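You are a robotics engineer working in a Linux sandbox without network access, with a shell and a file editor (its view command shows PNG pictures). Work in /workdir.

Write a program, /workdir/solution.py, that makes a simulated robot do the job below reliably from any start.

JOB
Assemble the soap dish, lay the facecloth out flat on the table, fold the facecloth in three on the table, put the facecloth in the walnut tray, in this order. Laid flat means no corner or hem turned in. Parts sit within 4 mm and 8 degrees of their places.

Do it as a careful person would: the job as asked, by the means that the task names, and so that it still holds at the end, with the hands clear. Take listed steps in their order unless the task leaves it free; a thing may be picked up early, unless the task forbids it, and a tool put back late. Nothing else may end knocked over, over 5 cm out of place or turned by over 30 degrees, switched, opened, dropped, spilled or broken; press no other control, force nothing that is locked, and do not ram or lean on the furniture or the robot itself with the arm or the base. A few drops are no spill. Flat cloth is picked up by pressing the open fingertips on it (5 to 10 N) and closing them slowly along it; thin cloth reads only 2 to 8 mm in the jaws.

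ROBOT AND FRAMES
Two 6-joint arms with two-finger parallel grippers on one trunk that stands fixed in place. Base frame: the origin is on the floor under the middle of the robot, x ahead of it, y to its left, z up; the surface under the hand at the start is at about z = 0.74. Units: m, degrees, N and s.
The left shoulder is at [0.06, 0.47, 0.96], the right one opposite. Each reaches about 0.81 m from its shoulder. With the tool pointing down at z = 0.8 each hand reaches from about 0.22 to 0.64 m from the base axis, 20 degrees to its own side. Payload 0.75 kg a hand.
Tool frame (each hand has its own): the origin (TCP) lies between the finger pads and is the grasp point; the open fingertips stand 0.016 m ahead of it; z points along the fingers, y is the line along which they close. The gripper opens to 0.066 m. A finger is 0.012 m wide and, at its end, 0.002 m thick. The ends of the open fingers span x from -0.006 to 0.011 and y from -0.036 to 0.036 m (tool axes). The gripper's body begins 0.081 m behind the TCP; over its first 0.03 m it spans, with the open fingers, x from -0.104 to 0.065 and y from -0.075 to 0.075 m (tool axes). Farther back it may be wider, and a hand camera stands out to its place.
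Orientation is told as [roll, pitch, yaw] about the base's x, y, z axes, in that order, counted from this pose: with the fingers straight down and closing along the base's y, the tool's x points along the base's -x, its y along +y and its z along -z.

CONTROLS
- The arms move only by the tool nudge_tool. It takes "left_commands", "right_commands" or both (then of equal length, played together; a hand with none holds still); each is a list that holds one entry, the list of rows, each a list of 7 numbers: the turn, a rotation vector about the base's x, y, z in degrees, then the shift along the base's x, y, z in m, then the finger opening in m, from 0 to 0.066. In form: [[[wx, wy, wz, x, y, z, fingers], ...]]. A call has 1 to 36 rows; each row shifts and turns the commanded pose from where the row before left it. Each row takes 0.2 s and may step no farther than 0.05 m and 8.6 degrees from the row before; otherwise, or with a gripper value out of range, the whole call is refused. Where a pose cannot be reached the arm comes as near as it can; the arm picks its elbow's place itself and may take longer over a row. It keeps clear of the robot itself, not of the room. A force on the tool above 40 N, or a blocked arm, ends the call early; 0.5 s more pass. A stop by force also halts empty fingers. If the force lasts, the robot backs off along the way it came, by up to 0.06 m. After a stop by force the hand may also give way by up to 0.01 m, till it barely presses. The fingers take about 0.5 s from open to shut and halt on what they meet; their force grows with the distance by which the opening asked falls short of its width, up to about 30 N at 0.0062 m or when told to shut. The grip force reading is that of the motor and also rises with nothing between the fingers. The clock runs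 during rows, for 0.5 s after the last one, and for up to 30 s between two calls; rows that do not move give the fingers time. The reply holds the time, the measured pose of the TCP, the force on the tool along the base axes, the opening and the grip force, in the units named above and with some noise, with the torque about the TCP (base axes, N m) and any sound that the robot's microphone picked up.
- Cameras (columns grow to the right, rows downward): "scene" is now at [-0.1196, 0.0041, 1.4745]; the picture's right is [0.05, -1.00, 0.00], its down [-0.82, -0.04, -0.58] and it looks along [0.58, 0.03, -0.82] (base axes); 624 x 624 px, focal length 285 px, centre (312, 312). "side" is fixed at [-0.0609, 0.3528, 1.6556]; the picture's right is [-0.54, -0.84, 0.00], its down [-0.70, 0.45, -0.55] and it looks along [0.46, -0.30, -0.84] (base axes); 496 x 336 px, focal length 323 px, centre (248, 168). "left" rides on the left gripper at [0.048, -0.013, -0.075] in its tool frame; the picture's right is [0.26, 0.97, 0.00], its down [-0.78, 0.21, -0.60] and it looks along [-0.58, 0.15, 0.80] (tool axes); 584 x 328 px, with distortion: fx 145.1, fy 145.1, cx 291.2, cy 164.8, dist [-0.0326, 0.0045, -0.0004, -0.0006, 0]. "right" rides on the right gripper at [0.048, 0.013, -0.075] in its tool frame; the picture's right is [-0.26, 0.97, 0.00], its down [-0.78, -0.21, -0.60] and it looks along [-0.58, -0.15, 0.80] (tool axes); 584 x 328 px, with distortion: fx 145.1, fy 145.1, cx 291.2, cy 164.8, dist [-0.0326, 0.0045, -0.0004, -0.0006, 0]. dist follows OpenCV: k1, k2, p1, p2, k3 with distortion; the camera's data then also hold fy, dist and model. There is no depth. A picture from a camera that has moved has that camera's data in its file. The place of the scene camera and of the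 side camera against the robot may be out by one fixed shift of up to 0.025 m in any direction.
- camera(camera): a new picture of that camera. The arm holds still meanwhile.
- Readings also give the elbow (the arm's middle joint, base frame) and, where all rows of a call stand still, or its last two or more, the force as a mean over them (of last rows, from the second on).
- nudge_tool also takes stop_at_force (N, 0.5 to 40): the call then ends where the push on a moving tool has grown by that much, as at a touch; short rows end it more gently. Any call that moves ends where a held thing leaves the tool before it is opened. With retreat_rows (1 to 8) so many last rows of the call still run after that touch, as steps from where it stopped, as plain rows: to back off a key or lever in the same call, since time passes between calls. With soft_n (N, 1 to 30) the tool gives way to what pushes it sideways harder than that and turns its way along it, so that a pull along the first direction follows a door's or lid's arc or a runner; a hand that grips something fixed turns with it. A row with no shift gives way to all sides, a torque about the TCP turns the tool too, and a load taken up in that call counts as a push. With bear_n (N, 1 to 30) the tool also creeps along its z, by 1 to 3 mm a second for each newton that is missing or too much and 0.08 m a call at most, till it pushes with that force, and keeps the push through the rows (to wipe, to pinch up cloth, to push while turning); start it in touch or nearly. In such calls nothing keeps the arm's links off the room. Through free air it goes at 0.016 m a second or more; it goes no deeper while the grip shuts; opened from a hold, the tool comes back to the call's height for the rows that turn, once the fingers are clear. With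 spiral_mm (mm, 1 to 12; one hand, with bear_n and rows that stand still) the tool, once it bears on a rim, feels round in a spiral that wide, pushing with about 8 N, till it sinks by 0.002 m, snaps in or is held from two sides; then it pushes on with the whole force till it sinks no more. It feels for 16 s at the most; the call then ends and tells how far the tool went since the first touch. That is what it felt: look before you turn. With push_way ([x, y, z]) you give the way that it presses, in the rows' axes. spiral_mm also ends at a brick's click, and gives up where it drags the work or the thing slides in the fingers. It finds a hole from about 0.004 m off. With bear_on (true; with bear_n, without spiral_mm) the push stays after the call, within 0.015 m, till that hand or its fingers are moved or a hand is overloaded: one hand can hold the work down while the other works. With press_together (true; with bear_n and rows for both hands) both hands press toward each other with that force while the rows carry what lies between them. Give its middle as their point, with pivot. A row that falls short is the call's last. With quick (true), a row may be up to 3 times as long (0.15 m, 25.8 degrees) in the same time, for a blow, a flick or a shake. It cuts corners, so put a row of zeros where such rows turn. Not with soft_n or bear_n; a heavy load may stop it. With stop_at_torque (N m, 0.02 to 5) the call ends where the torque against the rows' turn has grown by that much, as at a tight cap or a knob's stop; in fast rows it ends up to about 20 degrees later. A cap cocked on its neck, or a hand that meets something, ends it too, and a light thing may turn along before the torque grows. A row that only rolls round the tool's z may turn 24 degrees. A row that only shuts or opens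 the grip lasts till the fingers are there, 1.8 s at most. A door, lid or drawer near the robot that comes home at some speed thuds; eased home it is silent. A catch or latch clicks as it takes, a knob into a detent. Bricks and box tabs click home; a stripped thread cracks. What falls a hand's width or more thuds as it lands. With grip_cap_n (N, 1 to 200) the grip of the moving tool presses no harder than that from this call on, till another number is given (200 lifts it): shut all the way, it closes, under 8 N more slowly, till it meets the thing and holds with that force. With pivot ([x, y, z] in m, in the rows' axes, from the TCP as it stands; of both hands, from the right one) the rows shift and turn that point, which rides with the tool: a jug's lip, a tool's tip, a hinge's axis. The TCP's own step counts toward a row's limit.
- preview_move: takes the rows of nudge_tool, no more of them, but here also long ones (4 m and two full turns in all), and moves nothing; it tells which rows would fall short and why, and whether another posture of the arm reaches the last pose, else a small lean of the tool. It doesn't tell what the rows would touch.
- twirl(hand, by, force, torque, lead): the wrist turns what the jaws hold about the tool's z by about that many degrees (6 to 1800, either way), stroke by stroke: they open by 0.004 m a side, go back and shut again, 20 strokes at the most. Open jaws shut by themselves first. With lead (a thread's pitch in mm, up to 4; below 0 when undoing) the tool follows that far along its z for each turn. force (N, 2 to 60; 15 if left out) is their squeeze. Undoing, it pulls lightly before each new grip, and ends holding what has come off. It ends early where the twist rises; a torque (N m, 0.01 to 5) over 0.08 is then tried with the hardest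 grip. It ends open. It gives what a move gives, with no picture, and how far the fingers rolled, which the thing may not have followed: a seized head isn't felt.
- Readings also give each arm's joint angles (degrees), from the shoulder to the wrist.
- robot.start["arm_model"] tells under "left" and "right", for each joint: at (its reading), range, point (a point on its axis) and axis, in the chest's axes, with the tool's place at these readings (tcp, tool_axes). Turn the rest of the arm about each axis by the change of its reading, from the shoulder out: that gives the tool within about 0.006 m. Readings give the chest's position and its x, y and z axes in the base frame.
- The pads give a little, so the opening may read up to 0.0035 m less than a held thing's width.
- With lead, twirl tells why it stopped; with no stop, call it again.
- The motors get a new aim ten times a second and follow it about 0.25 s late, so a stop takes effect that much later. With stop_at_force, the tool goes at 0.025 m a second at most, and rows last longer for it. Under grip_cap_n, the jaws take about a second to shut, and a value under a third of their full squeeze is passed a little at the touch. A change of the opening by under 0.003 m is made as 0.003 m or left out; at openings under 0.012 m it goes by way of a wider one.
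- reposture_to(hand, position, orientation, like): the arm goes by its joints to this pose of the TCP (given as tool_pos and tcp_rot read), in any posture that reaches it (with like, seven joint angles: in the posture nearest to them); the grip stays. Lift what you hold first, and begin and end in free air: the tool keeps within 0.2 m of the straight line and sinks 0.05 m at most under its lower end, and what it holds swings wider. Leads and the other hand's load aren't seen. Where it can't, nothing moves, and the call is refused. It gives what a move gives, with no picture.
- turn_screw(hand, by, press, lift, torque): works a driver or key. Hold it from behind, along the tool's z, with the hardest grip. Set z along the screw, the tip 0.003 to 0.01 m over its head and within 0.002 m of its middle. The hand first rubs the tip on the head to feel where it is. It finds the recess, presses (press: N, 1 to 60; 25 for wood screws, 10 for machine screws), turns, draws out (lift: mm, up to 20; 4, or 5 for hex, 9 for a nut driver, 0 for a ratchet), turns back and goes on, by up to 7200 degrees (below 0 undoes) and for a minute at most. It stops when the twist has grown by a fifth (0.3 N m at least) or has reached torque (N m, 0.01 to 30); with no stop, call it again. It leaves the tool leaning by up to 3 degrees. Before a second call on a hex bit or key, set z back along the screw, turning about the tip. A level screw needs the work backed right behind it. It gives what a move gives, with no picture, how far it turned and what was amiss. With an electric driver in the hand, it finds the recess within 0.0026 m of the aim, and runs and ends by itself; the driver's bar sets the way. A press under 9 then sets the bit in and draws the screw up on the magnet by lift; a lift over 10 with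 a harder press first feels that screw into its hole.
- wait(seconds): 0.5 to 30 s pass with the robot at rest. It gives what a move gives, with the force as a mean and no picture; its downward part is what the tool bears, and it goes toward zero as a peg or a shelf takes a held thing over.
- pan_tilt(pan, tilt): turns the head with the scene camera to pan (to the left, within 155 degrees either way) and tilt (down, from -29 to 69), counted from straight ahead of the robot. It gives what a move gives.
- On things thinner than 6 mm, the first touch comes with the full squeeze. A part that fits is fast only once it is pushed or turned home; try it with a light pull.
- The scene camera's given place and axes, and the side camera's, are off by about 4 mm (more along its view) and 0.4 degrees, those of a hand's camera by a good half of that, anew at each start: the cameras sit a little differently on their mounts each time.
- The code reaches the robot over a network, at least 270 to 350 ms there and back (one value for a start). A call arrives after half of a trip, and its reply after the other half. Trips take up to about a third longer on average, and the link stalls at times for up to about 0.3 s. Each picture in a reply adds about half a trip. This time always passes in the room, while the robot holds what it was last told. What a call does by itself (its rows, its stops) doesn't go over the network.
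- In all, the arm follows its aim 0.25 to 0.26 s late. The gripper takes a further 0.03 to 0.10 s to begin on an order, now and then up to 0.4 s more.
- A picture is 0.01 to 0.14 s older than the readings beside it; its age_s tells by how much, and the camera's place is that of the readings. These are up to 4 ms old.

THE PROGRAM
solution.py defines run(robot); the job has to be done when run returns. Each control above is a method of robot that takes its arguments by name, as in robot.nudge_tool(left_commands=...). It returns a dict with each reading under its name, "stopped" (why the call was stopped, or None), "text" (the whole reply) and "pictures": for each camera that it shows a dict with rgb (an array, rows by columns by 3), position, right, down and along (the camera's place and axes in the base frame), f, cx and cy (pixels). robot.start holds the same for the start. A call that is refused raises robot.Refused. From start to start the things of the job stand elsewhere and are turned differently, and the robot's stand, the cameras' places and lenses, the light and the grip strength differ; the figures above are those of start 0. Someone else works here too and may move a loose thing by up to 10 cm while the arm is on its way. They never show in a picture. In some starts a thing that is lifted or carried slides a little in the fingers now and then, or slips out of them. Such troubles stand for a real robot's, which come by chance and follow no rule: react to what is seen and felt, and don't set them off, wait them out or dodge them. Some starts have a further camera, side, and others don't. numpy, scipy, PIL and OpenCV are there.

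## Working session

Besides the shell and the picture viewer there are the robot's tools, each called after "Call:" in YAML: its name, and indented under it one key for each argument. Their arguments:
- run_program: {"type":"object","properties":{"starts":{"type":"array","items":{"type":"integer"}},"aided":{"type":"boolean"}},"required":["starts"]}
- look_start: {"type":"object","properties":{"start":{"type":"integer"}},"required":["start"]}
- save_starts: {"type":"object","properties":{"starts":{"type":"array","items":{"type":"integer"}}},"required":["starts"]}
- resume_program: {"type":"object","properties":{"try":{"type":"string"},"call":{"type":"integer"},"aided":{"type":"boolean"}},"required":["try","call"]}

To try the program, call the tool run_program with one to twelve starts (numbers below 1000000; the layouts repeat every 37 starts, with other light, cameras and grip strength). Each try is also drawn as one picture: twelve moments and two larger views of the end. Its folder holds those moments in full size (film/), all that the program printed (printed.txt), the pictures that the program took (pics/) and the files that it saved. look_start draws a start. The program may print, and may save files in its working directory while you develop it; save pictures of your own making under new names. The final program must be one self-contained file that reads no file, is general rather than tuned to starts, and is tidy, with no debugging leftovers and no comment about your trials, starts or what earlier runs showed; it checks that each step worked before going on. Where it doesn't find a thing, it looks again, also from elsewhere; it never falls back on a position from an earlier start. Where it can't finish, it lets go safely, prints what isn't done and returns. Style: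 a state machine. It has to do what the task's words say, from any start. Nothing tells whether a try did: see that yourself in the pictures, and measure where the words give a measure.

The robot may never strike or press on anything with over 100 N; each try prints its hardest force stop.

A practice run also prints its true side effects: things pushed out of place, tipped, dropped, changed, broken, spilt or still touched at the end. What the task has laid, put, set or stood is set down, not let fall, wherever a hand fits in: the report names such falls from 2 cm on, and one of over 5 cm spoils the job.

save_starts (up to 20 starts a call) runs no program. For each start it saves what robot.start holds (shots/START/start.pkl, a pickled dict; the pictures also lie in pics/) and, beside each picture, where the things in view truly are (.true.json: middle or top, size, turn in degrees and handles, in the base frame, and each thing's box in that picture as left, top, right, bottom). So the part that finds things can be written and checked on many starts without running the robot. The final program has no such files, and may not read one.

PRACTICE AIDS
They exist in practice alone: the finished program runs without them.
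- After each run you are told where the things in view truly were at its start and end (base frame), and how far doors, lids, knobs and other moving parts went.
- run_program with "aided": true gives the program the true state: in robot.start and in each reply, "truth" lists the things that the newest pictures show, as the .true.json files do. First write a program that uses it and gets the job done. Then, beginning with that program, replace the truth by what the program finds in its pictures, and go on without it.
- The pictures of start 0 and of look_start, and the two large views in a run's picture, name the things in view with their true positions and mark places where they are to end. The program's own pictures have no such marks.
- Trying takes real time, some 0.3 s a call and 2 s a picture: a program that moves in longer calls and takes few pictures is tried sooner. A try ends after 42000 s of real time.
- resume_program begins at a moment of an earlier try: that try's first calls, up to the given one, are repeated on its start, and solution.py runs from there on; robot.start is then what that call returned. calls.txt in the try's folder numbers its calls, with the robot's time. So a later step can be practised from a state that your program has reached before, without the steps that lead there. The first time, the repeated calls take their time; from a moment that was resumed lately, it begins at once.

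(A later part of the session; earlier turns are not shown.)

```bash
cd /workdir && cat dev/a_motion.py dev/b_vision.py
```

```text
import copy
import functools

import cv2
import numpy as np
from scipy import ndimage, spatial
from scipy.spatial.transform import Rotation

HANDS = ("left", "right")
UP = np.array([0.0, 0.0, 1.0])

# ---------------------------------------------------------------- the arms

SHOULDER = {"left": np.array([0.06, 0.47, 0.96]), "right": np.array([0.06, -0.47, 0.96])}
UPPER_ARM, UPPER_ARM_BEND, FOREARM, TOOL_LENGTH = 0.30585, 11.227, 0.3, 0.1997
FINGERTIP = 0.016
OPEN = 0.066
JOINT_GIVE = np.array([0.40, 0.47, 0.24, 2.5, 1.15, 2.5])                # degrees per N m
FRICTION_RISING = np.array([-0.25, -1.45, -1.4, -0.05, -0.25, -0.04])   # N m, refined on the way
FRICTION_FALLING = np.array([0.2, 2.6, 1.85, 0.05, 0.25, 0.02])


LOG = []  # DEV


def unit(v):
    v = np.asarray(v, float)
    return v / max(np.linalg.norm(v), 1e-12)


def heading(v):
    return float(np.degrees(np.arctan2(v[1], v[0])))


def way(degrees):
    return np.array([np.cos(np.radians(degrees)), np.sin(np.radians(degrees))])


def wrap(degrees, period=360.0):
    return (degrees + period / 2) % period - period / 2


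def at(xy, z):
    return np.array([xy[0], xy[1], z], float)


def turn(vector):
    return Rotation.from_rotvec(vector, degrees=True).as_matrix()


def turn_between(start, end):
    return Rotation.from_matrix(end @ start.T).as_rotvec(degrees=True)


def rot_z(degrees):
    c, s = way(degrees)
    return np.array([[c, -s, 0], [s, c, 0], [0, 0, 1.0]])


def rot_y(degrees):
    c, s = way(degrees)
    return np.array([[c, 0, s], [0, 1.0, 0], [-s, 0, c]])


def pointing(yaw, lean=0.0, toward=0.0):
    """Tool axes with the fingers down, turned by yaw, their tips then leant toward a heading."""
    c, s = way(toward)
    return turn(lean * np.array([s, -c, 0.0])) @ rot_z(yaw) @ np.diag([-1.0, 1.0, -1.0])


def forward(hand, q):
    """TCP place, tool axes, and each joint's axis and a point on it."""
    waist = rot_z(q[0])
    elbow = SHOULDER[hand] + UPPER_ARM * (waist @ rot_y(q[1] + UPPER_ARM_BEND))[:, 2]
    forearm = waist @ rot_y(q[1] + q[2])
    wrist = elbow + FOREARM * forearm[:, 2]
    rolled = forearm @ rot_z(q[3])
    tool = rolled @ rot_y(q[4]) @ rot_z(q[5])
    axes = np.array([UP, waist[:, 1], waist[:, 1], forearm[:, 2], rolled[:, 1], tool[:, 2]])
    points = np.array([SHOULDER[hand], SHOULDER[hand], elbow, wrist, wrist, wrist])
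    return wrist + TOOL_LENGTH * tool[:, 2], tool, axes, points


def inverse(hand, position, tool):
    w = position - TOOL_LENGTH * tool[:, 2] - SHOULDER[hand]
    d = np.linalg.norm(w)
    slope = np.degrees(np.arctan2(np.hypot(w[0], w[1]), w[2]))
    above = np.degrees(np.arccos(np.clip((UPPER_ARM**2 + d * d - FOREARM**2) / (2 * UPPER_ARM * d), -1, 1)))
    below = np.degrees(np.arccos(np.clip((FOREARM**2 + d * d - UPPER_ARM**2) / (2 * FOREARM * d), -1, 1)))
    shoulder = slope - above - UPPER_ARM_BEND
    m = (rot_z(heading(w)) @ rot_y(slope + below)).T @ tool
    return np.array([heading(w), shoulder, slope + below - shoulder, heading(m[:2, 2]),
                     np.degrees(np.arccos(np.clip(m[2, 2], -1, 1))), heading([-m[2, 0], m[2, 1]])])


def lean_of(tool):
    return float(np.degrees(np.arccos(np.clip(-tool[2, 2], -1, 1))))


def reachable(hand, position, tool):
    """Whether the joints keep clear of their limits; the shoulder comes nearer to its own once the tool leans far."""
    q = inverse(hand, position, tool)
    shoulder = np.interp(lean_of(tool), (28, 42), (60, 67))
    return -60 < q[1] < shoulder and 42 < q[2] < 160 and abs(q[3]) < 120 and 15 < q[4] < 116 and abs(q[5]) < 165


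def reaching(hand, position, yaw, lean=0):
    """The most upright tool axes with this yaw that the arm can hold at a place."""
    outward = heading(position - SHOULDER[hand])
    for degrees in range(lean, 85):
        tool = pointing(yaw, degrees, outward)
        if reachable(hand, position, tool):
            return tool
    return pointing(yaw, 60, outward)


class Arms:
    """Moves both hands along paths, leading each joint by what its friction holds back."""

    def __init__(self, robot):
        self.robot = robot
        self.reply = robot.start
        self.offsets = {h: np.zeros(6) for h in HANDS}
        self.jaw = {h: 0.0 if self.reply[h + "_gripper_force"] > 8 else min(self.width(h), OPEN) for h in HANDS}
        self.friction = {h: {1: FRICTION_RISING.copy(), -1: FRICTION_FALLING.copy()} for h in HANDS}

    def joints(self, hand):
        """The joint angles as the motors read them."""
        turned = Rotation.from_euler("xyz", self.reply[hand + "_tcp_rot"], degrees=True).as_matrix()
        return inverse(hand, np.array(self.reply[hand + "_tool_pos"], float), turned @ pointing(0))

    def pose(self, hand):
        return forward(hand, self.joints(hand) + self.offsets[hand])[:2]

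    def position(self, hand):
        return self.pose(hand)[0]

    def tool(self, hand):
        return self.pose(hand)[1]

    def width(self, hand):
        return float(self.reply[hand + "_grip_width"])

    def torques(self, hand):
        _, _, axes, points = forward(hand, self.joints(hand))
        arm = np.cross(axes[:3], points[3] - points[:3]) @ np.array(self.reply[hand + "_force"], float)
        return np.r_[arm, axes[3:] @ np.array(self.reply[hand + "_wrist_torque"], float)]

    def send(self, rows, **options):
        count = max(len(r) for r in rows.values())
        rows = {h: [[float(x) for x in row] for row in r] + [[0.0] * 6 + [float(r[-1][6])]] * (count - len(r))
                for h, r in rows.items()}
        for first in range(0, count, 36):
            part = {h: r[first:first + 36] for h, r in rows.items()}
            self.reply = self.robot.nudge_tool(**{h + "_commands": [r] for h, r in part.items()}, **options)
            self.jaw.update({h: r[-1][6] for h, r in part.items()})
            if self.reply["stopped"] or "out of reach" in self.reply["text"]:
                return False
        return True

    def wait(self, seconds):
        self.reply = self.robot.wait(seconds=seconds)

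    def follow(self, paths, step=0.025, twist=6.0, jaw=None, settle=False, free=True, ease=1, **options):
        """paths: for each hand the same number of (position, tool axes), passed together."""
        poses = {h: [self.pose(h)] for h in paths}
        for goals in zip(*paths.values()):
            legs = {h: (poses[h][-1], p - poses[h][-1][0], turn_between(poses[h][-1][1], tool))
                    for h, (p, tool) in zip(paths, goals)}
            count = int(np.ceil(max(max(np.linalg.norm(shift) / step, np.linalg.norm(spin) / twist, 1e-6)
                                    for _, shift, spin in legs.values())))
            for h, ((p, tool), shift, spin) in legs.items():
                poses[h] += [(p + shift * k / count, turn(spin * k / count) @ tool) for k in range(1, count + 1)]
        rows, runs = {}, {}
        for h in paths:
            steps, runs[h] = self.lead(h, poses[h])
            rows[h] = steps
        rows = self.within_limits(rows, ease)
        rows = {h: [list(s) + [self.jaw[h] if jaw is None else jaw] for s in r] for h, r in rows.items()}
        before = {h: (self.joints(h), self.torques(h)) for h in paths}  # DEV
        done = self.send(rows, **options)
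        if settle:
            self.wait(0.5)
        for h in paths:  # DEV
            LOG.append(dict(hand=h, q0=before[h][0], t0=before[h][1], q1=self.joints(h), t1=self.torques(h), goal=inverse(h, *poses[h][-1]) - self.offsets[h], run=runs[h], settle=settle, rise=self.friction[h][1].copy(), fall=self.friction[h][-1].copy(), width=self.width(h)))  # DEV
        if done and free:
            for h in paths:
                torques = self.torques(h)
                for j in np.flatnonzero(np.abs(runs[h]) > (0.8 if settle else 3.0)):
                    known = self.friction[h][int(np.sign(runs[h][j]))]
                    known[j] += (0.8 if settle else 0.3) * np.clip(torques[j] - known[j], -0.6, 0.6)
        return done

    def lead(self, hand, poses):
        """Steps of the commanded pose that make the real one pass these poses; each joint's last run."""
        lag = -JOINT_GIVE * self.torques(hand)
        rising, falling = (-JOINT_GIVE * self.friction[hand][s] for s in (1, -1))
        q = inverse(hand, *poses[0]) - self.offsets[hand]
        position, tool = forward(hand, q + lag)[:2]
        steps, run = [], np.zeros(6)
        for pose in poses[1:]:
            change = wrap(inverse(hand, *pose) - self.offsets[hand] - q)
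            q = q + change
            run = np.where(run * change > 0, run + change, change)
            lag = np.clip(lag, falling, rising)
            lag = lag + (np.where(change > 0, rising, falling) - lag) * np.minimum(np.abs(change) / 0.25, 1.0)
            new_position, new_tool = forward(hand, q + lag)[:2]
            steps.append(np.r_[turn_between(tool, new_tool), new_position - position])
            position, tool = new_position, new_tool
        return steps, run

    @staticmethod
    def within_limits(rows, ease):
        cut = {h: [] for h in rows}
        for steps in zip(*rows.values()):
            count = int(max(max(np.linalg.norm(s[:3]) / 8.4, np.linalg.norm(s[3:]) / 0.048) for s in steps)) + ease
            for h, s in zip(rows, steps):
                cut[h] += [s / count] * count
        return cut

    def go(self, goals, within=None, tries=3, **options):
        """Moves each hand to a (position, tool axes); with `within`, corrects till it is that near."""
        done = self.follow({h: [g] for h, g in goals.items()}, **options)
        for _ in range(tries if within and done else 0):
            off = {h: [g] for h, g in goals.items() if np.linalg.norm(self.position(h) - g[0]) > within}
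            if not off:
                break
            self.follow(off)
        return done

    def jaws(self, hands, opening, rows=1, **options):
        return self.send({h: [[0.0] * 6 + [w] for w in np.linspace(self.jaw[h], opening, rows + 1)[1:]]
                          for h in hands}, **options)
from a_motion import *  # JOIN

# ---------------------------------------------------------------- pictures

TABLE = 0.74
FARTHEST = 0.72
MIDDLE, DEPTH = 0.4, 0.19       # things are looked for this near to this x, between the robot's deck and the leaflet
MIX = np.array([[1 / 3, 2, 0], [1 / 3, -2, 2], [1 / 3, 0, -2]], np.float32)


def shades(rgb):
    """Brightness, redness and yellowness on a log scale, where light and colour cast only add."""
    return np.log(np.asarray(rgb, np.float32) + 12) @ MIX


class View:
    """A picture with its camera. The rows of `axes` are the picture's right, down and along."""

    def __init__(self, picture):
        self.rgb = np.asarray(picture["rgb"], np.float32)
        self.shades = shades(cv2.GaussianBlur(self.rgb, (0, 0), 0.6))
        self.eye = np.array(picture["position"], float)
        u, _, v = np.linalg.svd(np.array([picture["right"], picture["down"], picture["along"]], float))
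        self.axes = u @ v
        self.lens = np.array([[picture["f"], 0, picture["cx"] - 0.5],
                              [0, picture.get("fy", picture["f"]), picture["cy"] - 0.5], [0, 0, 1]])
        self.dist = np.array(picture.get("dist", np.zeros(5)), float)
        self.clear = np.ones(self.rgb.shape[:2], np.float32)

    def posed(self, eye, axes):
        view = copy.copy(self)
        view.eye, view.axes = eye, axes
        return view

    def hide_fingers(self):
        """Marks the black fingers, which reach in from the lower edge of a hand camera's picture."""
        dark = (cv2.blur(self.rgb, (3, 3)).max(2) < 62).astype(np.uint8)
        bulk = cv2.morphologyEx(dark, cv2.MORPH_OPEN, np.ones((9, 9), np.uint8))
        labels = cv2.connectedComponents(bulk)[1]
        fingers = np.isin(labels, labels[-12][labels[-12] > 0]).astype(np.uint8)
        for _ in range(14):
            fingers = cv2.dilate(fingers, np.ones((3, 3), np.uint8)) & dark
        self.clear = 1.0 - cv2.dilate(fingers, np.ones((7, 7), np.uint8)).astype(np.float32)

    def without(self, *things):
        """The same view with whatever lies behind these things hidden."""
        view = copy.copy(self)
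        view.clear = self.clear.copy()
        for thing in things:
            rim = thing.shape.sides()[0]
            pixels = self.pixels(thing.foot + np.vstack([rim, rim + thing.shape.size[2] * UP]) @ thing.axes.T)
            hull = cv2.convexHull(np.int32(np.round(pixels)))
            cv2.polylines(cv2.fillConvexPoly(view.clear, hull, 0.0), [hull], True, 0.0, 3)
        return view

    def in_sight(self, thing):
        """The share of a thing's outline that nothing hides."""
        points, _, _, weights = thing.shape.outline((self.eye - thing.foot) @ thing.axes)
        clear = self.sample(self.clear, self.pixels(thing.foot + points @ thing.axes.T)[None])[0] > 0.99
        return weights[clear].sum() / weights.sum()

    def shows(self, thing):
        return self.sample(self.clear, self.pixels(np.c_[thing.corners(), [thing.foot[2]] * 4])[None]).sum() > 1.5

    def wood(self):
        """The shades of the bare table top in this picture."""
        pixels = Plan((0.45, 0.0), 0.4, 0.008).pixels(self, TABLE)
        seen = self.sample(self.shades, pixels)[self.sample(self.clear, pixels) > 0.9]
        wood = seen[(seen[:, 0] > 4.6) & (seen[:, 2] > 0.15)]
        return np.median(wood, axis=0) if len(wood) > 50 else shades(WOOD)

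    def pixels(self, points, eye=None, axes=None):
        d = (np.asarray(points, float) - (self.eye if eye is None else eye)) @ (self.axes if axes is None else axes).T
        depth = np.maximum(d[..., 2], 0.3 * np.hypot(d[..., 0], d[..., 1]) + 1e-9)
        x, y = d[..., 0] / depth, d[..., 1] / depth
        k1, k2, p1, p2, k3 = self.dist
        r2 = x * x + y * y
        gain = 1 + r2 * (k1 + r2 * (k2 + r2 * k3))
        x, y = x * gain + 2 * p1 * x * y + p2 * (r2 + 2 * x * x), y * gain + p1 * (r2 + 2 * y * y) + 2 * p2 * x * y
        return np.stack([self.lens[0, 0] * x + self.lens[0, 2], self.lens[1, 1] * y + self.lens[1, 2]], -1)

    def on_level(self, pixels, z):
        flat = cv2.undistortPoints(np.asarray(pixels, float).reshape(-1, 1, 2), self.lens, self.dist)[:, 0]
        rays = np.c_[flat, np.ones(len(flat))] @ self.axes
        return self.eye + rays * ((z - self.eye[2]) / np.minimum(rays[:, 2:], -1e-3))

    def sample(self, image, pixels):
        pixels = np.asarray(pixels, np.float32)
        return cv2.remap(image, pixels[..., 0], pixels[..., 1], cv2.INTER_LINEAR, borderValue=0)


class Plan:
    """A square of the table seen from straight above: rows run along x, columns along y."""

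    def __init__(self, centre, half, grain, yaw=0.0):
        self.centre, self.grain = np.array(centre[:2], float), grain
        self.middle = int(round(half / grain))
        self.turn = rot_z(yaw)[:2, :2]

    def places(self, cells):
        return self.centre + (np.asarray(cells, float) - self.middle) * self.grain @ self.turn.T
< truncated lines 336-343 >
...hape):
        """Which cells of a block lie where no thing is looked for."""
        return np.abs(self.places(first + np.moveaxis(np.indices(shape), 0, -1))[..., 0] - MIDDLE) > DEPTH

    def pixels(self, view, z):
        grid = self.grid()
        return view.pixels(np.dstack([grid, np.full(grid.shape[:2], z)]))


# ---------------------------------------------------------------- rigid things

GREY, WOOD, WHITE, SHADOW = (130, 133, 138), (205, 170, 120), (232, 229, 225), (50, 48, 45)


class Shape:
    """A rounded box standing on its foot. `tell` weighs the shades so that the box is the higher."""

    def __init__(self, size, colour, tell, corner, rounding=0.0, taper=0.0, grounds=(GREY, WOOD)):
        self.size, self.colour, self.tell = np.array(size), colour, np.array(tell, np.float32)
        self.corner, self.rounding, self.taper, self.grounds = corner, rounding, taper, grounds
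        self.count = (self.size / 2 - corner) / 0.002

    def profile(self, colours, wood):
        """From the colours along lines across its outline, a value that falls where they leave it."""
        return colours / colours.max(1, keepdims=True) @ MIX @ self.tell

    def pattern(self, x, y, ground):
        inside = (np.abs(x) < self.size[0] / 2) & (np.abs(y) < self.size[1] / 2)
        return np.where(inside[..., None], self.colour, ground)

    def sides(self):
        """Points of the footprint's straight sides and their outward normals."""
        points, normals = [], []
        for k in (0, 1):
            run = self.size[1 - k] / 2 - self.corner
            along = np.linspace(-run, run, int(np.clip(round(self.count[1 - k]), 8, 30)))
            for sign in (-1, 1):
                points.append(np.outer(along, np.eye(3)[1 - k]) + sign * self.size[k] / 2 * np.eye(3)[k])
                normals.append(np.tile(sign * np.eye(3)[k], (len(along), 1)))
        return np.vstack(points), np.vstack(normals)

    def outline(self, eye):
        """Points of the outline seen from `eye`, their tangents, outward normals and weights."""
        points, normals = self.sides()
        top = points + (self.size[2] - self.rounding) * UP - self.rounding * normals
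        foot = points + self.rounding * UP - (self.rounding + self.taper) * normals
        tangents = np.cross(UP, normals)
        facing = np.einsum("ij,ij->i", np.cross(tangents, top - foot), eye - top) > 0
        core = np.where(facing[:, None], foot, top)
        across = np.cross(tangents, eye - core)
        across /= np.linalg.norm(across, axis=1, keepdims=True)
        return core + self.rounding * across, tangents, across, np.where(facing, 0.35, 1.0)


class Slats(Shape):
    """The rack: four slats on two cross bars."""
    WIDTH, PITCH = 0.010, 0.016

    def profile(self, colours, wood):
        _, red, yellow = np.moveaxis(np.log(colours) @ MIX - wood, -1, 0)
        bamboo = colours.mean(-1) * np.clip((yellow + 0.55) / 0.45, 0, 1)
        return bamboo / np.maximum(bamboo.max(1, keepdims=True), 0.5 * np.exp(wood[0]))

    def pattern(self, x, y, ground):
        inside = (np.abs(x) < self.size[0] / 2) & (np.abs(y) < self.size[1] / 2)
        slat = np.abs(y % self.PITCH - self.PITCH / 2) < self.WIDTH / 2
        gap = 0.75 * np.array(SHADOW) + 0.25 * np.array(ground)
        return np.where(inside[..., None], np.where(slat[..., None], self.colour, gap), ground)

    def outline(self, eye):
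        points, normals = [], []
        for middle in (np.arange(4) - 1.5) * self.PITCH:
            for sign in (-1, 1):
                for x in np.linspace(-0.048, 0.048, 14):
                    points.append([x, middle + sign * self.WIDTH / 2, self.size[2]])
                    normals.append([0, sign, 0])
                for y in (-0.002, 0, 0.002):
                    points.append([sign * self.size[0] / 2, middle + y, self.size[2]])
                    normals.append([sign, 0, 0])
        points, normals = np.array(points), np.array(normals, float)
        facing = np.einsum("ij,ij->i", normals, eye - points) > 0.004
        return points, np.cross(UP, normals), normals, np.where(facing, 0.15, 1.0) * (1 + 2 * np.abs(normals[:, 0]))


class Bar(Shape):
    """The soap, told by its pink alone."""

    def profile(self, colours, wood):
        return np.maximum(np.log(colours) @ MIX @ self.tell, -0.05)


class Fingertips:
    """The edges of the open fingers near their tips, in the tool's axes."""

    @staticmethod
    def profile(colours, wood):
        return -(colours / colours.max(1, keepdims=True)).mean(-1)

    @staticmethod
    def outline(eye):
        far, near = np.array([-0.0006, 0.0324, 0.015]), np.array([0.0094, 0.0326, 0.015])
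        lines = [(far, near, (0, 0, 1), np.linspace(0.3, 0.7, 4)),
                 (far, (-0.0122, 0.0355, -0.02), (-1, 0, 0), np.linspace(0.1, 0.8, 8)),
                 (near, (0.0112, 0.048, -0.004), (1, 0, 0), np.linspace(0.15, 0.8, 8))]
        rows = [(mirror * (start + share * (end - start)), mirror * unit(end - start), outward)
                for mirror in np.array([[1, 1, 1], [1, -1, 1]]) for start, end, outward, shares in lines for share in shares]
        return *np.moveaxis(np.array(rows), 1, 0), np.ones(len(rows))


SHAPES = {
    "fingertips": Fingertips,
    "dish": Shape((0.1177, 0.0694, 0.0183), WHITE, (1.0, 0.0, -0.6), 0.012, 0.001, 0.002),
    "rack": Slats((0.105, 0.058, 0.0203), (215, 190, 130), (0.8, 0.0, 0.6), 0.0, grounds=(GREY, WOOD, WHITE)),
    "soap": Bar((0.0745, 0.0463, 0.024), (232, 170, 175), (0.0, 1.0, -0.6), 0.009, 0.0057),
    "grey tray": Shape((0.150, 0.290, 0.013), GREY, (0.0, -0.4, -0.8), 0.02, 0.001, 0.003, (WOOD,)),
    "walnut tray": Shape((0.348, 0.188, 0.025), (110, 75, 58), (-0.5, 0.9, -0.5), 0.025, 0.002, 0.001, (WOOD,)),
}


class Thing:
    """A shape at a place: `foot` is the middle of its underside, `axes` its own axes as columns."""

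    def __init__(self, name, foot, axes):
        self.name, self.shape = name, SHAPES[name]
        self.foot, self.axes = np.array(foot, float), axes

    @property
    def yaw(self):
        return wrap(heading(self.axes[:, 0]), 180)

    @property
    def tilt(self):
        return float(np.degrees(np.arccos(min(abs(self.axes[2, 2]), 1.0))))

    @property
    def top(self):
        return self.foot + self.shape.size[2] * self.axes[:, 2]

    def level(self, z):
        return Thing(self.name, at(self.foot, z), rot_z(self.yaw))

    def moved(self, by):
        """The thing moved by x, y, yaw and, if they are given, by z, roll and pitch."""
        x, y, yaw, z, roll, pitch = np.r_[by, np.zeros(6 - len(by))]
        return Thing(self.name, self.foot + [x, y, z], turn([roll, pitch, yaw]) @ self.axes)

    def within(self, origin, axes):
        """The same thing told in another frame."""
        return Thing(self.name, (self.foot - origin) @ axes, axes.T @ self.axes)

    def out_of(self, origin, axes):
        return Thing(self.name, origin + axes @ self.foot, axes @ self.axes)

    def corners(self, margin=0.0):
        half = self.shape.size[:2] / 2 + margin
        return self.foot[:2] + (np.array([[1, 1], [-1, 1], [-1, -1], [1, -1]]) * half) @ self.axes[:2, :2].T

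    def distance(self, places):
        """How far places on the table lie outside its footprint."""
        own = np.abs((np.asarray(places)[..., :2] - self.foot[:2]) @ self.axes[:2, :2])
        beyond = own - self.shape.size[:2] / 2 + self.shape.corner
        return np.linalg.norm(np.maximum(beyond, 0), axis=-1) + np.minimum(beyond.max(-1), 0) - self.shape.corner


def search(view, name, foot_z, centre, reach, yaws=range(-90, 90, 6)):
    """Best match of a shape's pattern within `reach` of a place: (likeness up to 1, Thing)."""
    shape = SHAPES[name]
    grain = 0.002 if shape.size[0] * shape.size[1] < 0.02 else 0.005
    half = np.round((shape.size[:2] / 2 + 5 * grain) / grain).astype(int)
    x, y = np.meshgrid(*[np.arange(-h, h + 1) * grain for h in half], indexing="ij")
    patterns = [shades(cv2.GaussianBlur(shape.pattern(x, y, g).astype(np.float32), (0, 0), 0.9)) for g in shape.grounds]
    whole = Plan(centre, reach + np.linalg.norm(half) * grain, grain)
    pixels = whole.pixels(view, foot_z + 0.8 * shape.size[2])
    clear = view.sample(view.clear, pixels)[..., None]
    seen = view.sample(view.shades, pixels)
    filled = np.where((clear > 0.9) & (whole.grid()[..., :1] < FARTHEST), seen, shades(shape.grounds[0]))
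    best = (-1.0, None)
    for yaw in yaws:
        plan = Plan(centre, whole.middle * grain, grain, yaw)
        spin = cv2.getRotationMatrix2D((whole.middle,) * 2, -yaw, 1.0)
        image = cv2.warpAffine(filled, spin, filled.shape[:2], borderMode=cv2.BORDER_REPLICATE)
        span = int(reach / grain)
        low = whole.middle - span - half
        image = image[low[0]:image.shape[0] - low[0], low[1]:image.shape[1] - low[1]]
        mean = cv2.blur(image, tuple(2 * half[::-1] + 1))
        spread = np.sqrt(np.maximum(cv2.blur(image * image, tuple(2 * half[::-1] + 1)) - mean * mean, 0).sum(2))
        spread = spread[half[0]:-half[0], half[1]:-half[1]]
        off_table = plan.beyond(low + half, spread.shape)
        for pattern in patterns:
            contrast = np.sqrt(pattern.var((0, 1)).sum())
            likeness = cv2.matchTemplate(image, pattern, cv2.TM_CCOEFF_NORMED) * np.minimum(spread / (0.6 * contrast), 1)
            hue = (mean[half[0]:-half[0], half[1]:-half[1]] - pattern.mean((0, 1)))[..., 1:]
            likeness -= np.maximum(np.linalg.norm(hue, axis=2) - 0.35, 0) + off_table
            cell = np.unravel_index(np.argmax(likeness), likeness.shape)
            if likeness[cell] > best[0]:
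                best = (float(likeness[cell]), Thing(name, at(plan.places(low + half + cell), foot_z), rot_z(yaw)))
    return best


def search_tray(view, name, centre, reach):
    """Where a tray's footprint covers most of its colour, with bare table round it: (likeness, Thing)."""
    size, grain = SHAPES[name].size, 0.005
    plan = Plan(centre, reach + 0.23, grain)
    pixels = plan.pixels(view, TABLE + 0.7 * size[2])
    light, red, yellow = np.moveaxis(view.sample(view.shades, pixels) - view.wood, -1, 0)
    if name == "walnut tray":
        tray, other = (light < -0.25) & (red > 0.08) & (red - yellow > 0.15), (light > -0.22) & (red > -0.7)
    else:
        tray, other = (yellow < -0.27) & (light > -0.75) & (red > -0.7), (yellow > -0.2) & (light > -1.0)
    votes = (tray.astype(np.float32) - other) * (view.sample(view.clear, pixels) > 0.9) * (plan.grid()[..., 0] < FARTHEST)
    best = (-1.0, None)
    for yaw in range(-90, 90, 3):
        outside = (np.abs(Plan((0, 0), 0.23, grain, -yaw).grid()) - size[:2] / 2).max(-1)
        inner, ring = outside < 0, (outside >= 0) & (outside < 0.025)
        likeness = cv2.matchTemplate(votes, np.float32(0.65 * inner / inner.sum() - 0.35 * ring / ring.sum()), cv2.TM_CCORR)
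        likeness -= plan.beyond(len(inner) // 2, likeness.shape)
        cell = np.array(np.unravel_index(np.argmax(likeness), likeness.shape))
        if likeness.max() > best[0]:
            best = (float(likeness.max()), Thing(name, at(plan.places(cell + len(inner) // 2), TABLE), rot_z(yaw)))
    return best


def find_edges(view, thing, span):
    """Where the picture has an edge within `span` pixels of each point of a thing's outline.

    Returns the points (in the thing's axes), the edges' pixels, their normals and their weights."""
    points, tangents, outward, weights = thing.shape.outline((view.eye - thing.foot) @ thing.axes)
    place = lambda p: view.pixels(thing.foot + p @ thing.axes.T)
    pixels = place(points)
    along = place(points + 0.001 * tangents) - pixels
    normals = along[:, ::-1] * [1, -1] / np.maximum(np.linalg.norm(along, axis=1, keepdims=True), 1e-9)
    normals *= np.where(np.einsum("ij,ij->i", normals, place(points + 0.001 * outward) - pixels) < 0, -1, 1)[:, None]
    offsets = np.arange(-span - 1.5, span + 1.51, 0.5)
    lines = pixels[:, None] + offsets[:, None] * normals[:, None]
    side = normals[:, None, ::-1] * [1, -1]
    colours = 12 + sum(view.sample(view.rgb, lines + k * side) for k in (-1, 0, 1)) / 3
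    profile = thing.shape.profile(colours, view.wood)
    fall = profile[:, :-4] - profile[:, 4:]
    offsets = offsets[2:-2]
    peak = 1 + np.argmax((fall * np.exp(-0.5 * (offsets / span) ** 2))[:, 1:-1], axis=1)
    rows = np.arange(len(peak))
    before, height, after = (fall[rows, peak + k] for k in (-1, 0, 1))
    shift = offsets[peak] + 0.25 * np.clip((after - before) / np.maximum(2 * height - before - after, 1e-6), -2, 2)
    clear = view.sample(view.clear, lines)[rows, peak + 2] * view.sample(view.clear, pixels[:, None])[:, 0] > 0.99
    weights = weights * np.clip(height / 0.15, 0, 1) * (height > 0.05)
    keep = clear & (weights > 0)
    return points[keep], (pixels + shift[:, None] * normals)[keep], normals[keep], weights[keep]


def fit(model, spread, spans=(8, 5, 3, 2), known=None):
    """Fits numbers, each 0 give or take its `spread`, so that outlines meet the pictures' edges.

    model(numbers) gives a list of (view, eye, camera axes, thing); `known` edges of theirs are met first.
    Returns the numbers and, for each of that list, its edges and the share of its outline that met them."""
    spread = np.asarray(spread, float)
    numbers = np.zeros(len(spread))

    def misses(x):
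        return [np.einsum("ij,ij->i", view.pixels(t.foot + points @ t.axes.T, eye, axes) - pixels, normals)
                for (view, eye, axes, t), (points, pixels, normals, _) in zip(model(x * spread), edges)]

    for span, edges in [(s, known) for s in (60, 20, 6) if known] + [(s, None) for s in spans]:
        edges = edges or [find_edges(view.posed(eye, axes), t, span) for view, eye, axes, t in model(numbers * spread)]
        weights = np.concatenate([e[3] for e in edges])
        now = np.concatenate(misses(numbers))
        slopes = np.stack([np.concatenate(misses(numbers + 1e-3 * e)) - now for e in np.eye(len(spread))], 1) / 1e-3
        change = np.zeros(len(spread))
        for scale in np.geomspace(span, span / 3, 6):
            trust = 0.5 * weights / (1 + ((now + slopes @ change) / scale) ** 2) ** 2
            normal = slopes.T @ (slopes * trust[:, None]) + np.eye(len(spread))
            change = -np.linalg.solve(normal, slopes.T @ (trust * now) + numbers)
        numbers = numbers + change
    shares = [float(edge[3][np.abs(miss) < 1.0].sum() / t.shape.outline((eye - t.foot) @ t.axes)[3].sum())
              for (_, eye, _, t), miss, edge in zip(model(numbers * spread), misses(numbers), edges)]
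    return numbers * spread, edges, shares


def refine(view, thing, spread=(0.006, 0.006, 5.0), spans=(6, 4, 2)):
    """Fits a thing to a picture: (share of its outline that was met, Thing, edges)."""
    by, edges, shares = fit(lambda x: [(view, view.eye, view.axes, thing.moved(x))], spread, spans)
    return shares[0], thing.moved(by), edges[0]
```

```bash
cd /workdir && sed -n 92,112p dev/b_vision.py; cat dev/c_eyes.py dev/d_cloth.py dev/e_base.py
```

```text
class Plan:
    """A square of the table seen from straight above: rows run along x, columns along y."""

    def __init__(self, centre, half, grain, yaw=0.0):
        self.centre, self.grain = np.array(centre[:2], float), grain
        self.middle = int(round(half / grain))
        self.turn = rot_z(yaw)[:2, :2]

    def places(self, cells):
        return self.centre + (np.asarray(cells, float) - self.middle) * self.grain @ self.turn.T

    def cells(self, places):
        return (np.asarray(places, float)[..., :2] - self.centre) @ self.turn / self.grain + self.middle

    def grid(self):
        return self.places(np.moveaxis(np.indices((2 * self.middle + 1,) * 2), 0, -1))

    def beyond(self, first, shape):
        """Which cells of a block lie where no thing is looked for."""
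        return np.abs(self.places(first + np.moveaxis(np.indices(shape), 0, -1))[..., 0] - MIDDLE) > DEPTH
from b_vision import *  # JOIN

# ---------------------------------------------------------------- the cameras and the arms' errors

PARTS = ("dish", "rack", "soap")
TRAYS = ("grey tray", "walnut tray")
TRAY_FLOOR = TABLE + 0.006
ASIDE = {h: (SHOULDER[h] + [0.2, side * 0.22, 0.09], pointing(side * 20)) for h, side in zip(HANDS, (1, -1))}
JOINT_SPREAD = [1.5, 0.8, 1.0, 3.0, 2.0, 3.0]
MOUNT_SPREAD = {"scene": [0.015] * 3 + [0.4] * 3, "left": [0.0004] * 3 + [0.23] * 3, "right": [0.0004] * 3 + [0.23] * 3}


def viewpoint(hand, target, distance, yaw, lean=0.0, toward=180.0):
    """A pose from which the hand's camera sees `target` clear of the fingers, as near as the arm gets."""
    for _ in range(40):
        tool = pointing(yaw, lean, toward)
        position = target - tool @ [0.048 - 0.1 * distance, 0.0, distance - 0.075]
        if reachable(hand, position, tool):
            break
        outward = lean * way(toward) + 3 * way(heading(target - SHOULDER[hand]))
        lean, toward = np.linalg.norm(outward), heading(outward)
    return position, tool


def camera_pose(view, mounts, offsets):
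    eye, axes = mounts[view.camera]
    if view.camera not in HANDS:
        return eye, axes
    position, tool = forward(view.camera, view.joints + offsets[view.camera])[:2]
    return position + tool @ eye, axes @ tool.T


def nudged(pose, by):
    return pose[0] + by[:3], pose[1] @ turn(by[3:])


class Eyes:
    """Takes pictures and gives each the place that its camera truly had."""

    def __init__(self, arms):
        self.arms = arms
        views = {camera: View(arms.robot.start["pictures"][camera]) for camera in MOUNT_SPREAD}
        self.mounts = {"scene": (views["scene"].eye, views["scene"].axes)}
        self.given_mounts = {}
        for hand in HANDS:
            position, tool = arms.pose(hand)
            self.given_mounts[hand] = self.mounts[hand] = ((views[hand].eye - position) @ tool, views[hand].axes @ tool)

    def look(self, camera):
        return self.view(camera, self.arms.robot.camera(camera=camera)["pictures"][camera])

    def view(self, camera, picture):
        view = View(picture)
        view.camera = camera
        if camera in HANDS:
            eye, axes = self.given_mounts[camera]
            tool = view.axes.T @ axes
            view.joints = inverse(camera, view.eye - tool @ eye, tool)
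            view.hide_fingers()
        view.eye, view.axes = camera_pose(view, self.mounts, self.arms.offsets)
        return view

    def measure_mount(self, hand, views):
        """Finds a hand camera's true place on its tool from where it sees the open fingertips."""
        eye, axes = self.given_mounts[hand]
        tips = Thing("fingertips", np.zeros(3), np.eye(3))
        bare = [copy.copy(view) for view in views]
        for view in bare:
            view.clear = np.ones_like(view.clear)
        shift, _, shares = fit(lambda x: [(v, eye + x, axes, tips) for v in bare], [0.003] * 3, (12, 8, 5, 3, 2))
        self.mount_dev = (shift, shares)  # DEV
        if max(shares) > 0.5:
            self.mounts[hand] = (eye + shift, axes)

    def calibrate(self, views, things):
        """Finds the errors of both arms and of the scene camera with which all pictures show the same things.

        Returns the things where they truly are, and for each camera how much of them it met."""
        for hand in HANDS:
            self.measure_mount(hand, [view for view in views if view.camera == hand])
        seen = []
        for view in views:
            view.eye, view.axes = camera_pose(view, self.mounts, self.arms.offsets)
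            for thing in filter(view.shows, things.values()):
                found = find(view, thing.name, thing.foot, 0.08)
                if found:
                    found = found.moved([0, 0, 180 * (found.axes[:, 0] @ thing.axes[:, 0] < 0)])
                    share, _, edges = refine_from_afar(view, found)
                    if share > 0.35:
                        seen.append((view, thing.name, edges))
        spread = np.r_[JOINT_SPREAD * 2, np.ravel(list(MOUNT_SPREAD.values())), [0.05, 0.05, 10.0] * len(things),
                       ([0.0003] * 3 + [0.06] * 3) * len(views)]

        def unpack(x):
            joints, mounts, moves, plays = np.split(x, np.cumsum([12, 18, 3 * len(things)]))
            return ({c: nudged(self.mounts[c], by) for c, by in zip(MOUNT_SPREAD, mounts.reshape(-1, 6))},
                    dict(zip(HANDS, joints.reshape(-1, 6))),
                    {n: things[n].moved(by) for n, by in zip(things, moves.reshape(-1, 3))}, plays.reshape(-1, 6))

        def model(x):
            mounts, offsets, placed, plays = unpack(x)
            poses = {view: nudged(camera_pose(view, mounts, offsets), play) for view, play in zip(views, plays)}
            return [(view, *poses[view], placed[name]) for view, name, _ in seen]

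        if not seen:
            return things, dict.fromkeys(MOUNT_SPREAD, 0.0)
        numbers, _, shares = fit(model, spread, (3, 2), [edges for _, _, edges in seen])
        self.mounts, self.arms.offsets, placed, _ = unpack(numbers)
        self.shares = [(views.index(v), n[:4], round(s, 2)) for (v, n, _), s in zip(seen, shares)]  # DEV
        return placed, {c: sum(s for (view, _, _), s in zip(seen, shares) if view.camera == c) for c in MOUNT_SPREAD}


def refine_from_afar(view, thing):
    """Fits a thing to a picture whose camera may not be quite where it is thought to be."""
    tilts = [0.008, 4.0, 4.0] if view.camera in HANDS else [0.012, 0.4, 0.4]
    return refine(view, thing, [0.01, 0.01, 4.0] + tilts, (8, 6, 4, 2))


def find(view, name, centre, reach, foot_z=TRAY_FLOOR, sure=0.72):
    """Roughly where a picture shows a thing, judged by its colours and by its outline, or None."""
    likeness, thing = search_tray(view, name, centre, reach) if name in TRAYS else search(view, name, foot_z, centre, reach)
    if thing is None or name in TRAYS:
        return thing if likeness > 0.4 else None
    return thing if likeness + 0.5 * refine_from_afar(view, thing)[0] > sure else None
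from c_eyes import *  # JOIN

# ---------------------------------------------------------------- the cloth in a picture

LONG, SHORT = 0.32, 0.28
CLOTH_TOP = TABLE + 0.003


def cross(a, b):
    return a[..., 0] * b[..., 1] - a[..., 1] * b[..., 0]


class Tip:
    """A point of the cloth's outline where it turns: its place, its angle and the heading into the cloth."""

    def __init__(self, place, angle, inward, blunt=0.0, thickness=0.0):
        self.place, self.angle, self.inward, self.blunt, self.thickness = place, angle, inward, blunt, thickness

    def moved_to(self, place):
        return Tip(place, self.angle, self.inward, self.blunt, self.thickness)

    def doubt(self):
        """Under 1 for what looks like a flat corner of the cloth."""
        return ((self.angle - 92) / 14) ** 2 + (max(self.blunt - 0.004, 0) / 0.003) ** 2


class Outline:
    """The cloth's outline on a level, as points STEP apart that run round it against the clock."""
    STEP = 0.002

    def __init__(self, points):
        if cross(points, np.roll(points, -1, 0)).sum() < 0:
            points = points[::-1]
        points = np.vstack([points, points[:1]])
        run = np.r_[0, np.cumsum(np.linalg.norm(np.diff(points, axis=0), axis=1))]
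        self.points = np.stack([np.interp(np.arange(0, run[-1], self.STEP), run, p) for p in points.T], 1)
        self.area = cross(self.points, np.roll(self.points, -1, 0)).sum() / 2

    def stretch(self, first, last):
        return self.points[np.arange(first, last + 1) % len(self.points)]

    def tips(self):
        ahead, back = (np.roll(self.points, k, 0) - self.points for k in (-12, 12))
        angles = np.degrees(np.arctan2(cross(ahead, back), (ahead * back).sum(1))) % 360
        tips = []
        for i in np.flatnonzero((angles == ndimage.minimum_filter1d(angles, 21, mode="wrap")) & (angles < 150)):
            lines = []
            for side in (self.stretch(i + 3, i + 17), self.stretch(i - 17, i - 3)):
                along = np.linalg.svd(side - side.mean(0))[2][0]
                lines.append((side.mean(0), along * np.sign(along @ (side.mean(0) - self.points[i]))))
            (p, u), (q, v) = lines
            angle = np.degrees(np.arctan2(cross(u, v), u @ v)) % 360
            meet = p + u * cross(q - p, v) / max(cross(u, v), 0.1)
            blunt = np.linalg.norm(self.stretch(i - 5, i + 5) - meet, axis=1).min()
            place = meet if blunt < 0.006 else self.points[i]
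            tips.append(Tip(place, angle, heading(u) + angle / 2, blunt))
        return tips

    def rectangle(self, along):
        """Its four sharpest tips, if it fills them: near left, far left, far right, near right, seen along a heading."""
        tips = sorted(sorted(self.tips(), key=Tip.doubt)[:4], key=lambda t: (along - t.inward) % 360)
        if len(tips) < 4:
            return None
        corners = np.array([t.place for t in tips])
        spanned = cross(corners[2] - corners[0], corners[1] - corners[3]) / 2
        return tips if abs(self.area / max(spanned, 1e-6) - 1) < 0.08 else None

    def strip(self):
        """The middles of both ends of the smallest box round it, and that box's length and width."""
        a, b, c, d = cv2.boxPoints(cv2.minAreaRect(np.float32(self.points * 1000))).astype(float) / 1000
        ends = max(((a + b) / 2, (c + d) / 2), ((b + c) / 2, (d + a) / 2), key=lambda e: np.linalg.norm(e[0] - e[1]))
        return ends, *sorted((np.linalg.norm(a - b), np.linalg.norm(b - c)), reverse=True)

    def folded_in_three(self, slack=0.0):
        _, length, width = self.strip()
        return (abs(length - SHORT - 0.005) < 0.022 + slack and 0.3 * LONG < width < 0.42 * LONG + slack
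                and self.area > (0.82 - 4 * slack) * length * width)


def sides(tips):
    """The lengths of a rectangle's left, far, right and near side."""
    corners = np.array([t.place for t in tips])
    return np.linalg.norm(np.roll(corners, -1, 0) - corners, axis=1)


def greenness(view):
    """Near 0 on the table and under 0.2 on grey or white, but about 0.6 on the cloth."""
    light = cv2.GaussianBlur(view.rgb, (0, 0), 0.5) / np.exp(view.wood @ np.linalg.inv(MIX)).astype(np.float32)
    return (light[..., 1] - light[..., 0]) / np.maximum(light[..., 1], 0.2)


def find_cloth(view, z=CLOTH_TOP):
    """The Outline of the largest patch of the cloth's colour on the table, or None."""
    green = greenness(view)
    x, y, _ = view.on_level(np.indices(green.shape)[::-1].reshape(2, -1).T, z).T.reshape(3, *green.shape)
    labels, count = ndimage.label((green > 0.38) & (x > 0.1) & (x < FARTHEST + 0.1) & (np.abs(y) < 0.8))
    sizes = np.bincount(labels.ravel())[1:]
    if not count or sizes.max() < 200:
        return None
    near = cv2.dilate(np.uint8(labels == 1 + np.argmax(sizes)), np.ones((7, 7), np.uint8))
    fine = cv2.resize(green * near, None, fx=4, fy=4, interpolation=cv2.INTER_CUBIC) > 0.25
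    cells = max(cv2.findContours(np.uint8(fine), cv2.RETR_EXTERNAL, cv2.CHAIN_APPROX_NONE)[0], key=len)[:, 0]
    pixels = ndimage.gaussian_filter1d((cells + 0.5) / 4 - 0.5, 2.0, axis=0, mode="wrap")
    return Outline(view.on_level(pixels, z)[:, :2])


def find_leaflet(view):
    """The places on the table that the white leaflet at the back stands on or hides."""
    plan = Plan((0.7, 0.0), 0.7, 0.01)
    light, red, yellow = np.moveaxis(view.sample(view.shades, plan.pixels(view, TABLE)) - view.wood, -1, 0)
    grid = plan.grid()
    labels, count = ndimage.label((light > -0.15) & (yellow < -0.3) & (red > -0.7) & (np.abs(grid[..., 0] - 0.75) < 0.2))
    sizes = np.bincount(labels.ravel())[1:]
    return grid[np.isin(labels, 1 + np.flatnonzero(sizes > 30))] if count else np.zeros((0, 2))
from d_cloth import *  # JOIN

# ---------------------------------------------------------------- the job


class GiveUp(Exception):
    """The job can't be taken further."""


class Station:
    """The arms, the cameras and what is known of the things on the table."""

    def __init__(self, robot):
        self.arms = Arms(robot)
        self.eyes = Eyes(self.arms)
        self.things = {}
        self.leaflet = np.zeros((0, 2))

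    def travel(self, goals, **options):
        """A move through free air, taken up again more slowly if it was stopped."""
        for step in (0.03, 0.02, 0.012):
            if self.arms.go(goals, step=step, **options):
                return True
        return False

    def find_things(self, view):
        """Adds the things that a picture shows and that aren't known yet."""
        for name in ("soap", "dish", "rack") + TRAYS:
            near = [t.foot for t in self.things.values() if "walnut tray" not in (name, t.name)]
            if name not in self.things:
                thing = find(view, name, *((near[0], 0.28) if near else ((MIDDLE, 0.0), 0.65)))
                if thing:
                    self.things[name] = thing

    def look_round(self):
        """Finds things with the scene camera, and those that it misses with the hands' cameras."""
        self.travel(ASIDE, jaw=OPEN)
        scene = self.eyes.look("scene")
        self.find_things(scene)
        for hand, target in (("left", (0.28, 0.24)), ("right", (0.36, -0.36)), ("left", (0.3, 0.05))):
            if len(self.things) < len(PARTS + TRAYS):
                self.travel({**ASIDE, hand: viewpoint(hand, at(target, TABLE), 0.3, 0, 15)})
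                self.find_things(self.eyes.look(hand))
        return scene

    def track(self, view, name):
        """Follows a tray that has been moved, and what is in it; whether it has."""
        known = self.things[name]
        share, found, _ = refine(view, search_tray(view, name, known.foot, 0.25)[1], (0.01, 0.01, 4.0), (8, 6, 4, 2))
        shift = max(np.linalg.norm(found.foot - known.foot), 0.003 * abs(wrap(found.yaw - known.yaw, 180)))
        if shift < 0.008 or share < max(refine(view, known, (0.002, 0.002, 0.5), (3, 2))[0] + 0.1, 0.33):
            return False
        print("   moved:", name, known.foot, found.foot)  # DEV
        found = found.moved([0, 0, 180 * (found.axes[:, 0] @ known.axes[:, 0] < 0)])
        for other, thing in self.things.items():
            if other == name or known.distance(thing.foot) < 0:
                self.things[other] = thing.within(known.foot, known.axes).out_of(found.foot, found.axes)
        return True

    def tour(self):
        """Pictures of both trays from each hand, for the calibration."""
        grey, walnut = (self.things[name].foot for name in TRAYS)
        views = []
        for poses in ({"left": (grey, 0.28, -5, 12), "right": (walnut, 0.36, 0, 22)},
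                      {"left": (grey, 0.22, -35, 15, 90), "right": (walnut, 0.30, -65, 10, -60)},
                      {"left": (walnut, 0.48, 0, 35, -90)}, {"right": (grey, 0.36, 0, 30, 90)}):
            self.travel({**ASIDE, **{hand: viewpoint(hand, *pose) for hand, pose in poses.items()}})
            views += [self.eyes.look(hand) for hand in poses]
        return views

    def survey(self):
        """Finds all rigid things and calibrates the arms and cameras on them; whether that worked."""
        self.things = {}
        scene = self.look_round()
        if len(self.things) < len(PARTS + TRAYS):
            return False
        views = self.tour()
        self.travel(ASIDE)
        later = self.eyes.look("scene")
        for name, thing in self.things.items():
            before, after = (find(view, name, thing.foot, 0.12) for view in (scene, later))
            if before and (after is None or np.linalg.norm(before.foot - after.foot) > 0.008):
                print("   moved:", name)  # DEV
                return False
        self.things, met = self.eyes.calibrate([scene] + views, self.things)
        print("   met", {k: round(v, 1) for k, v in met.items()})  # DEV
        return min(met.values()) > 1.5
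```

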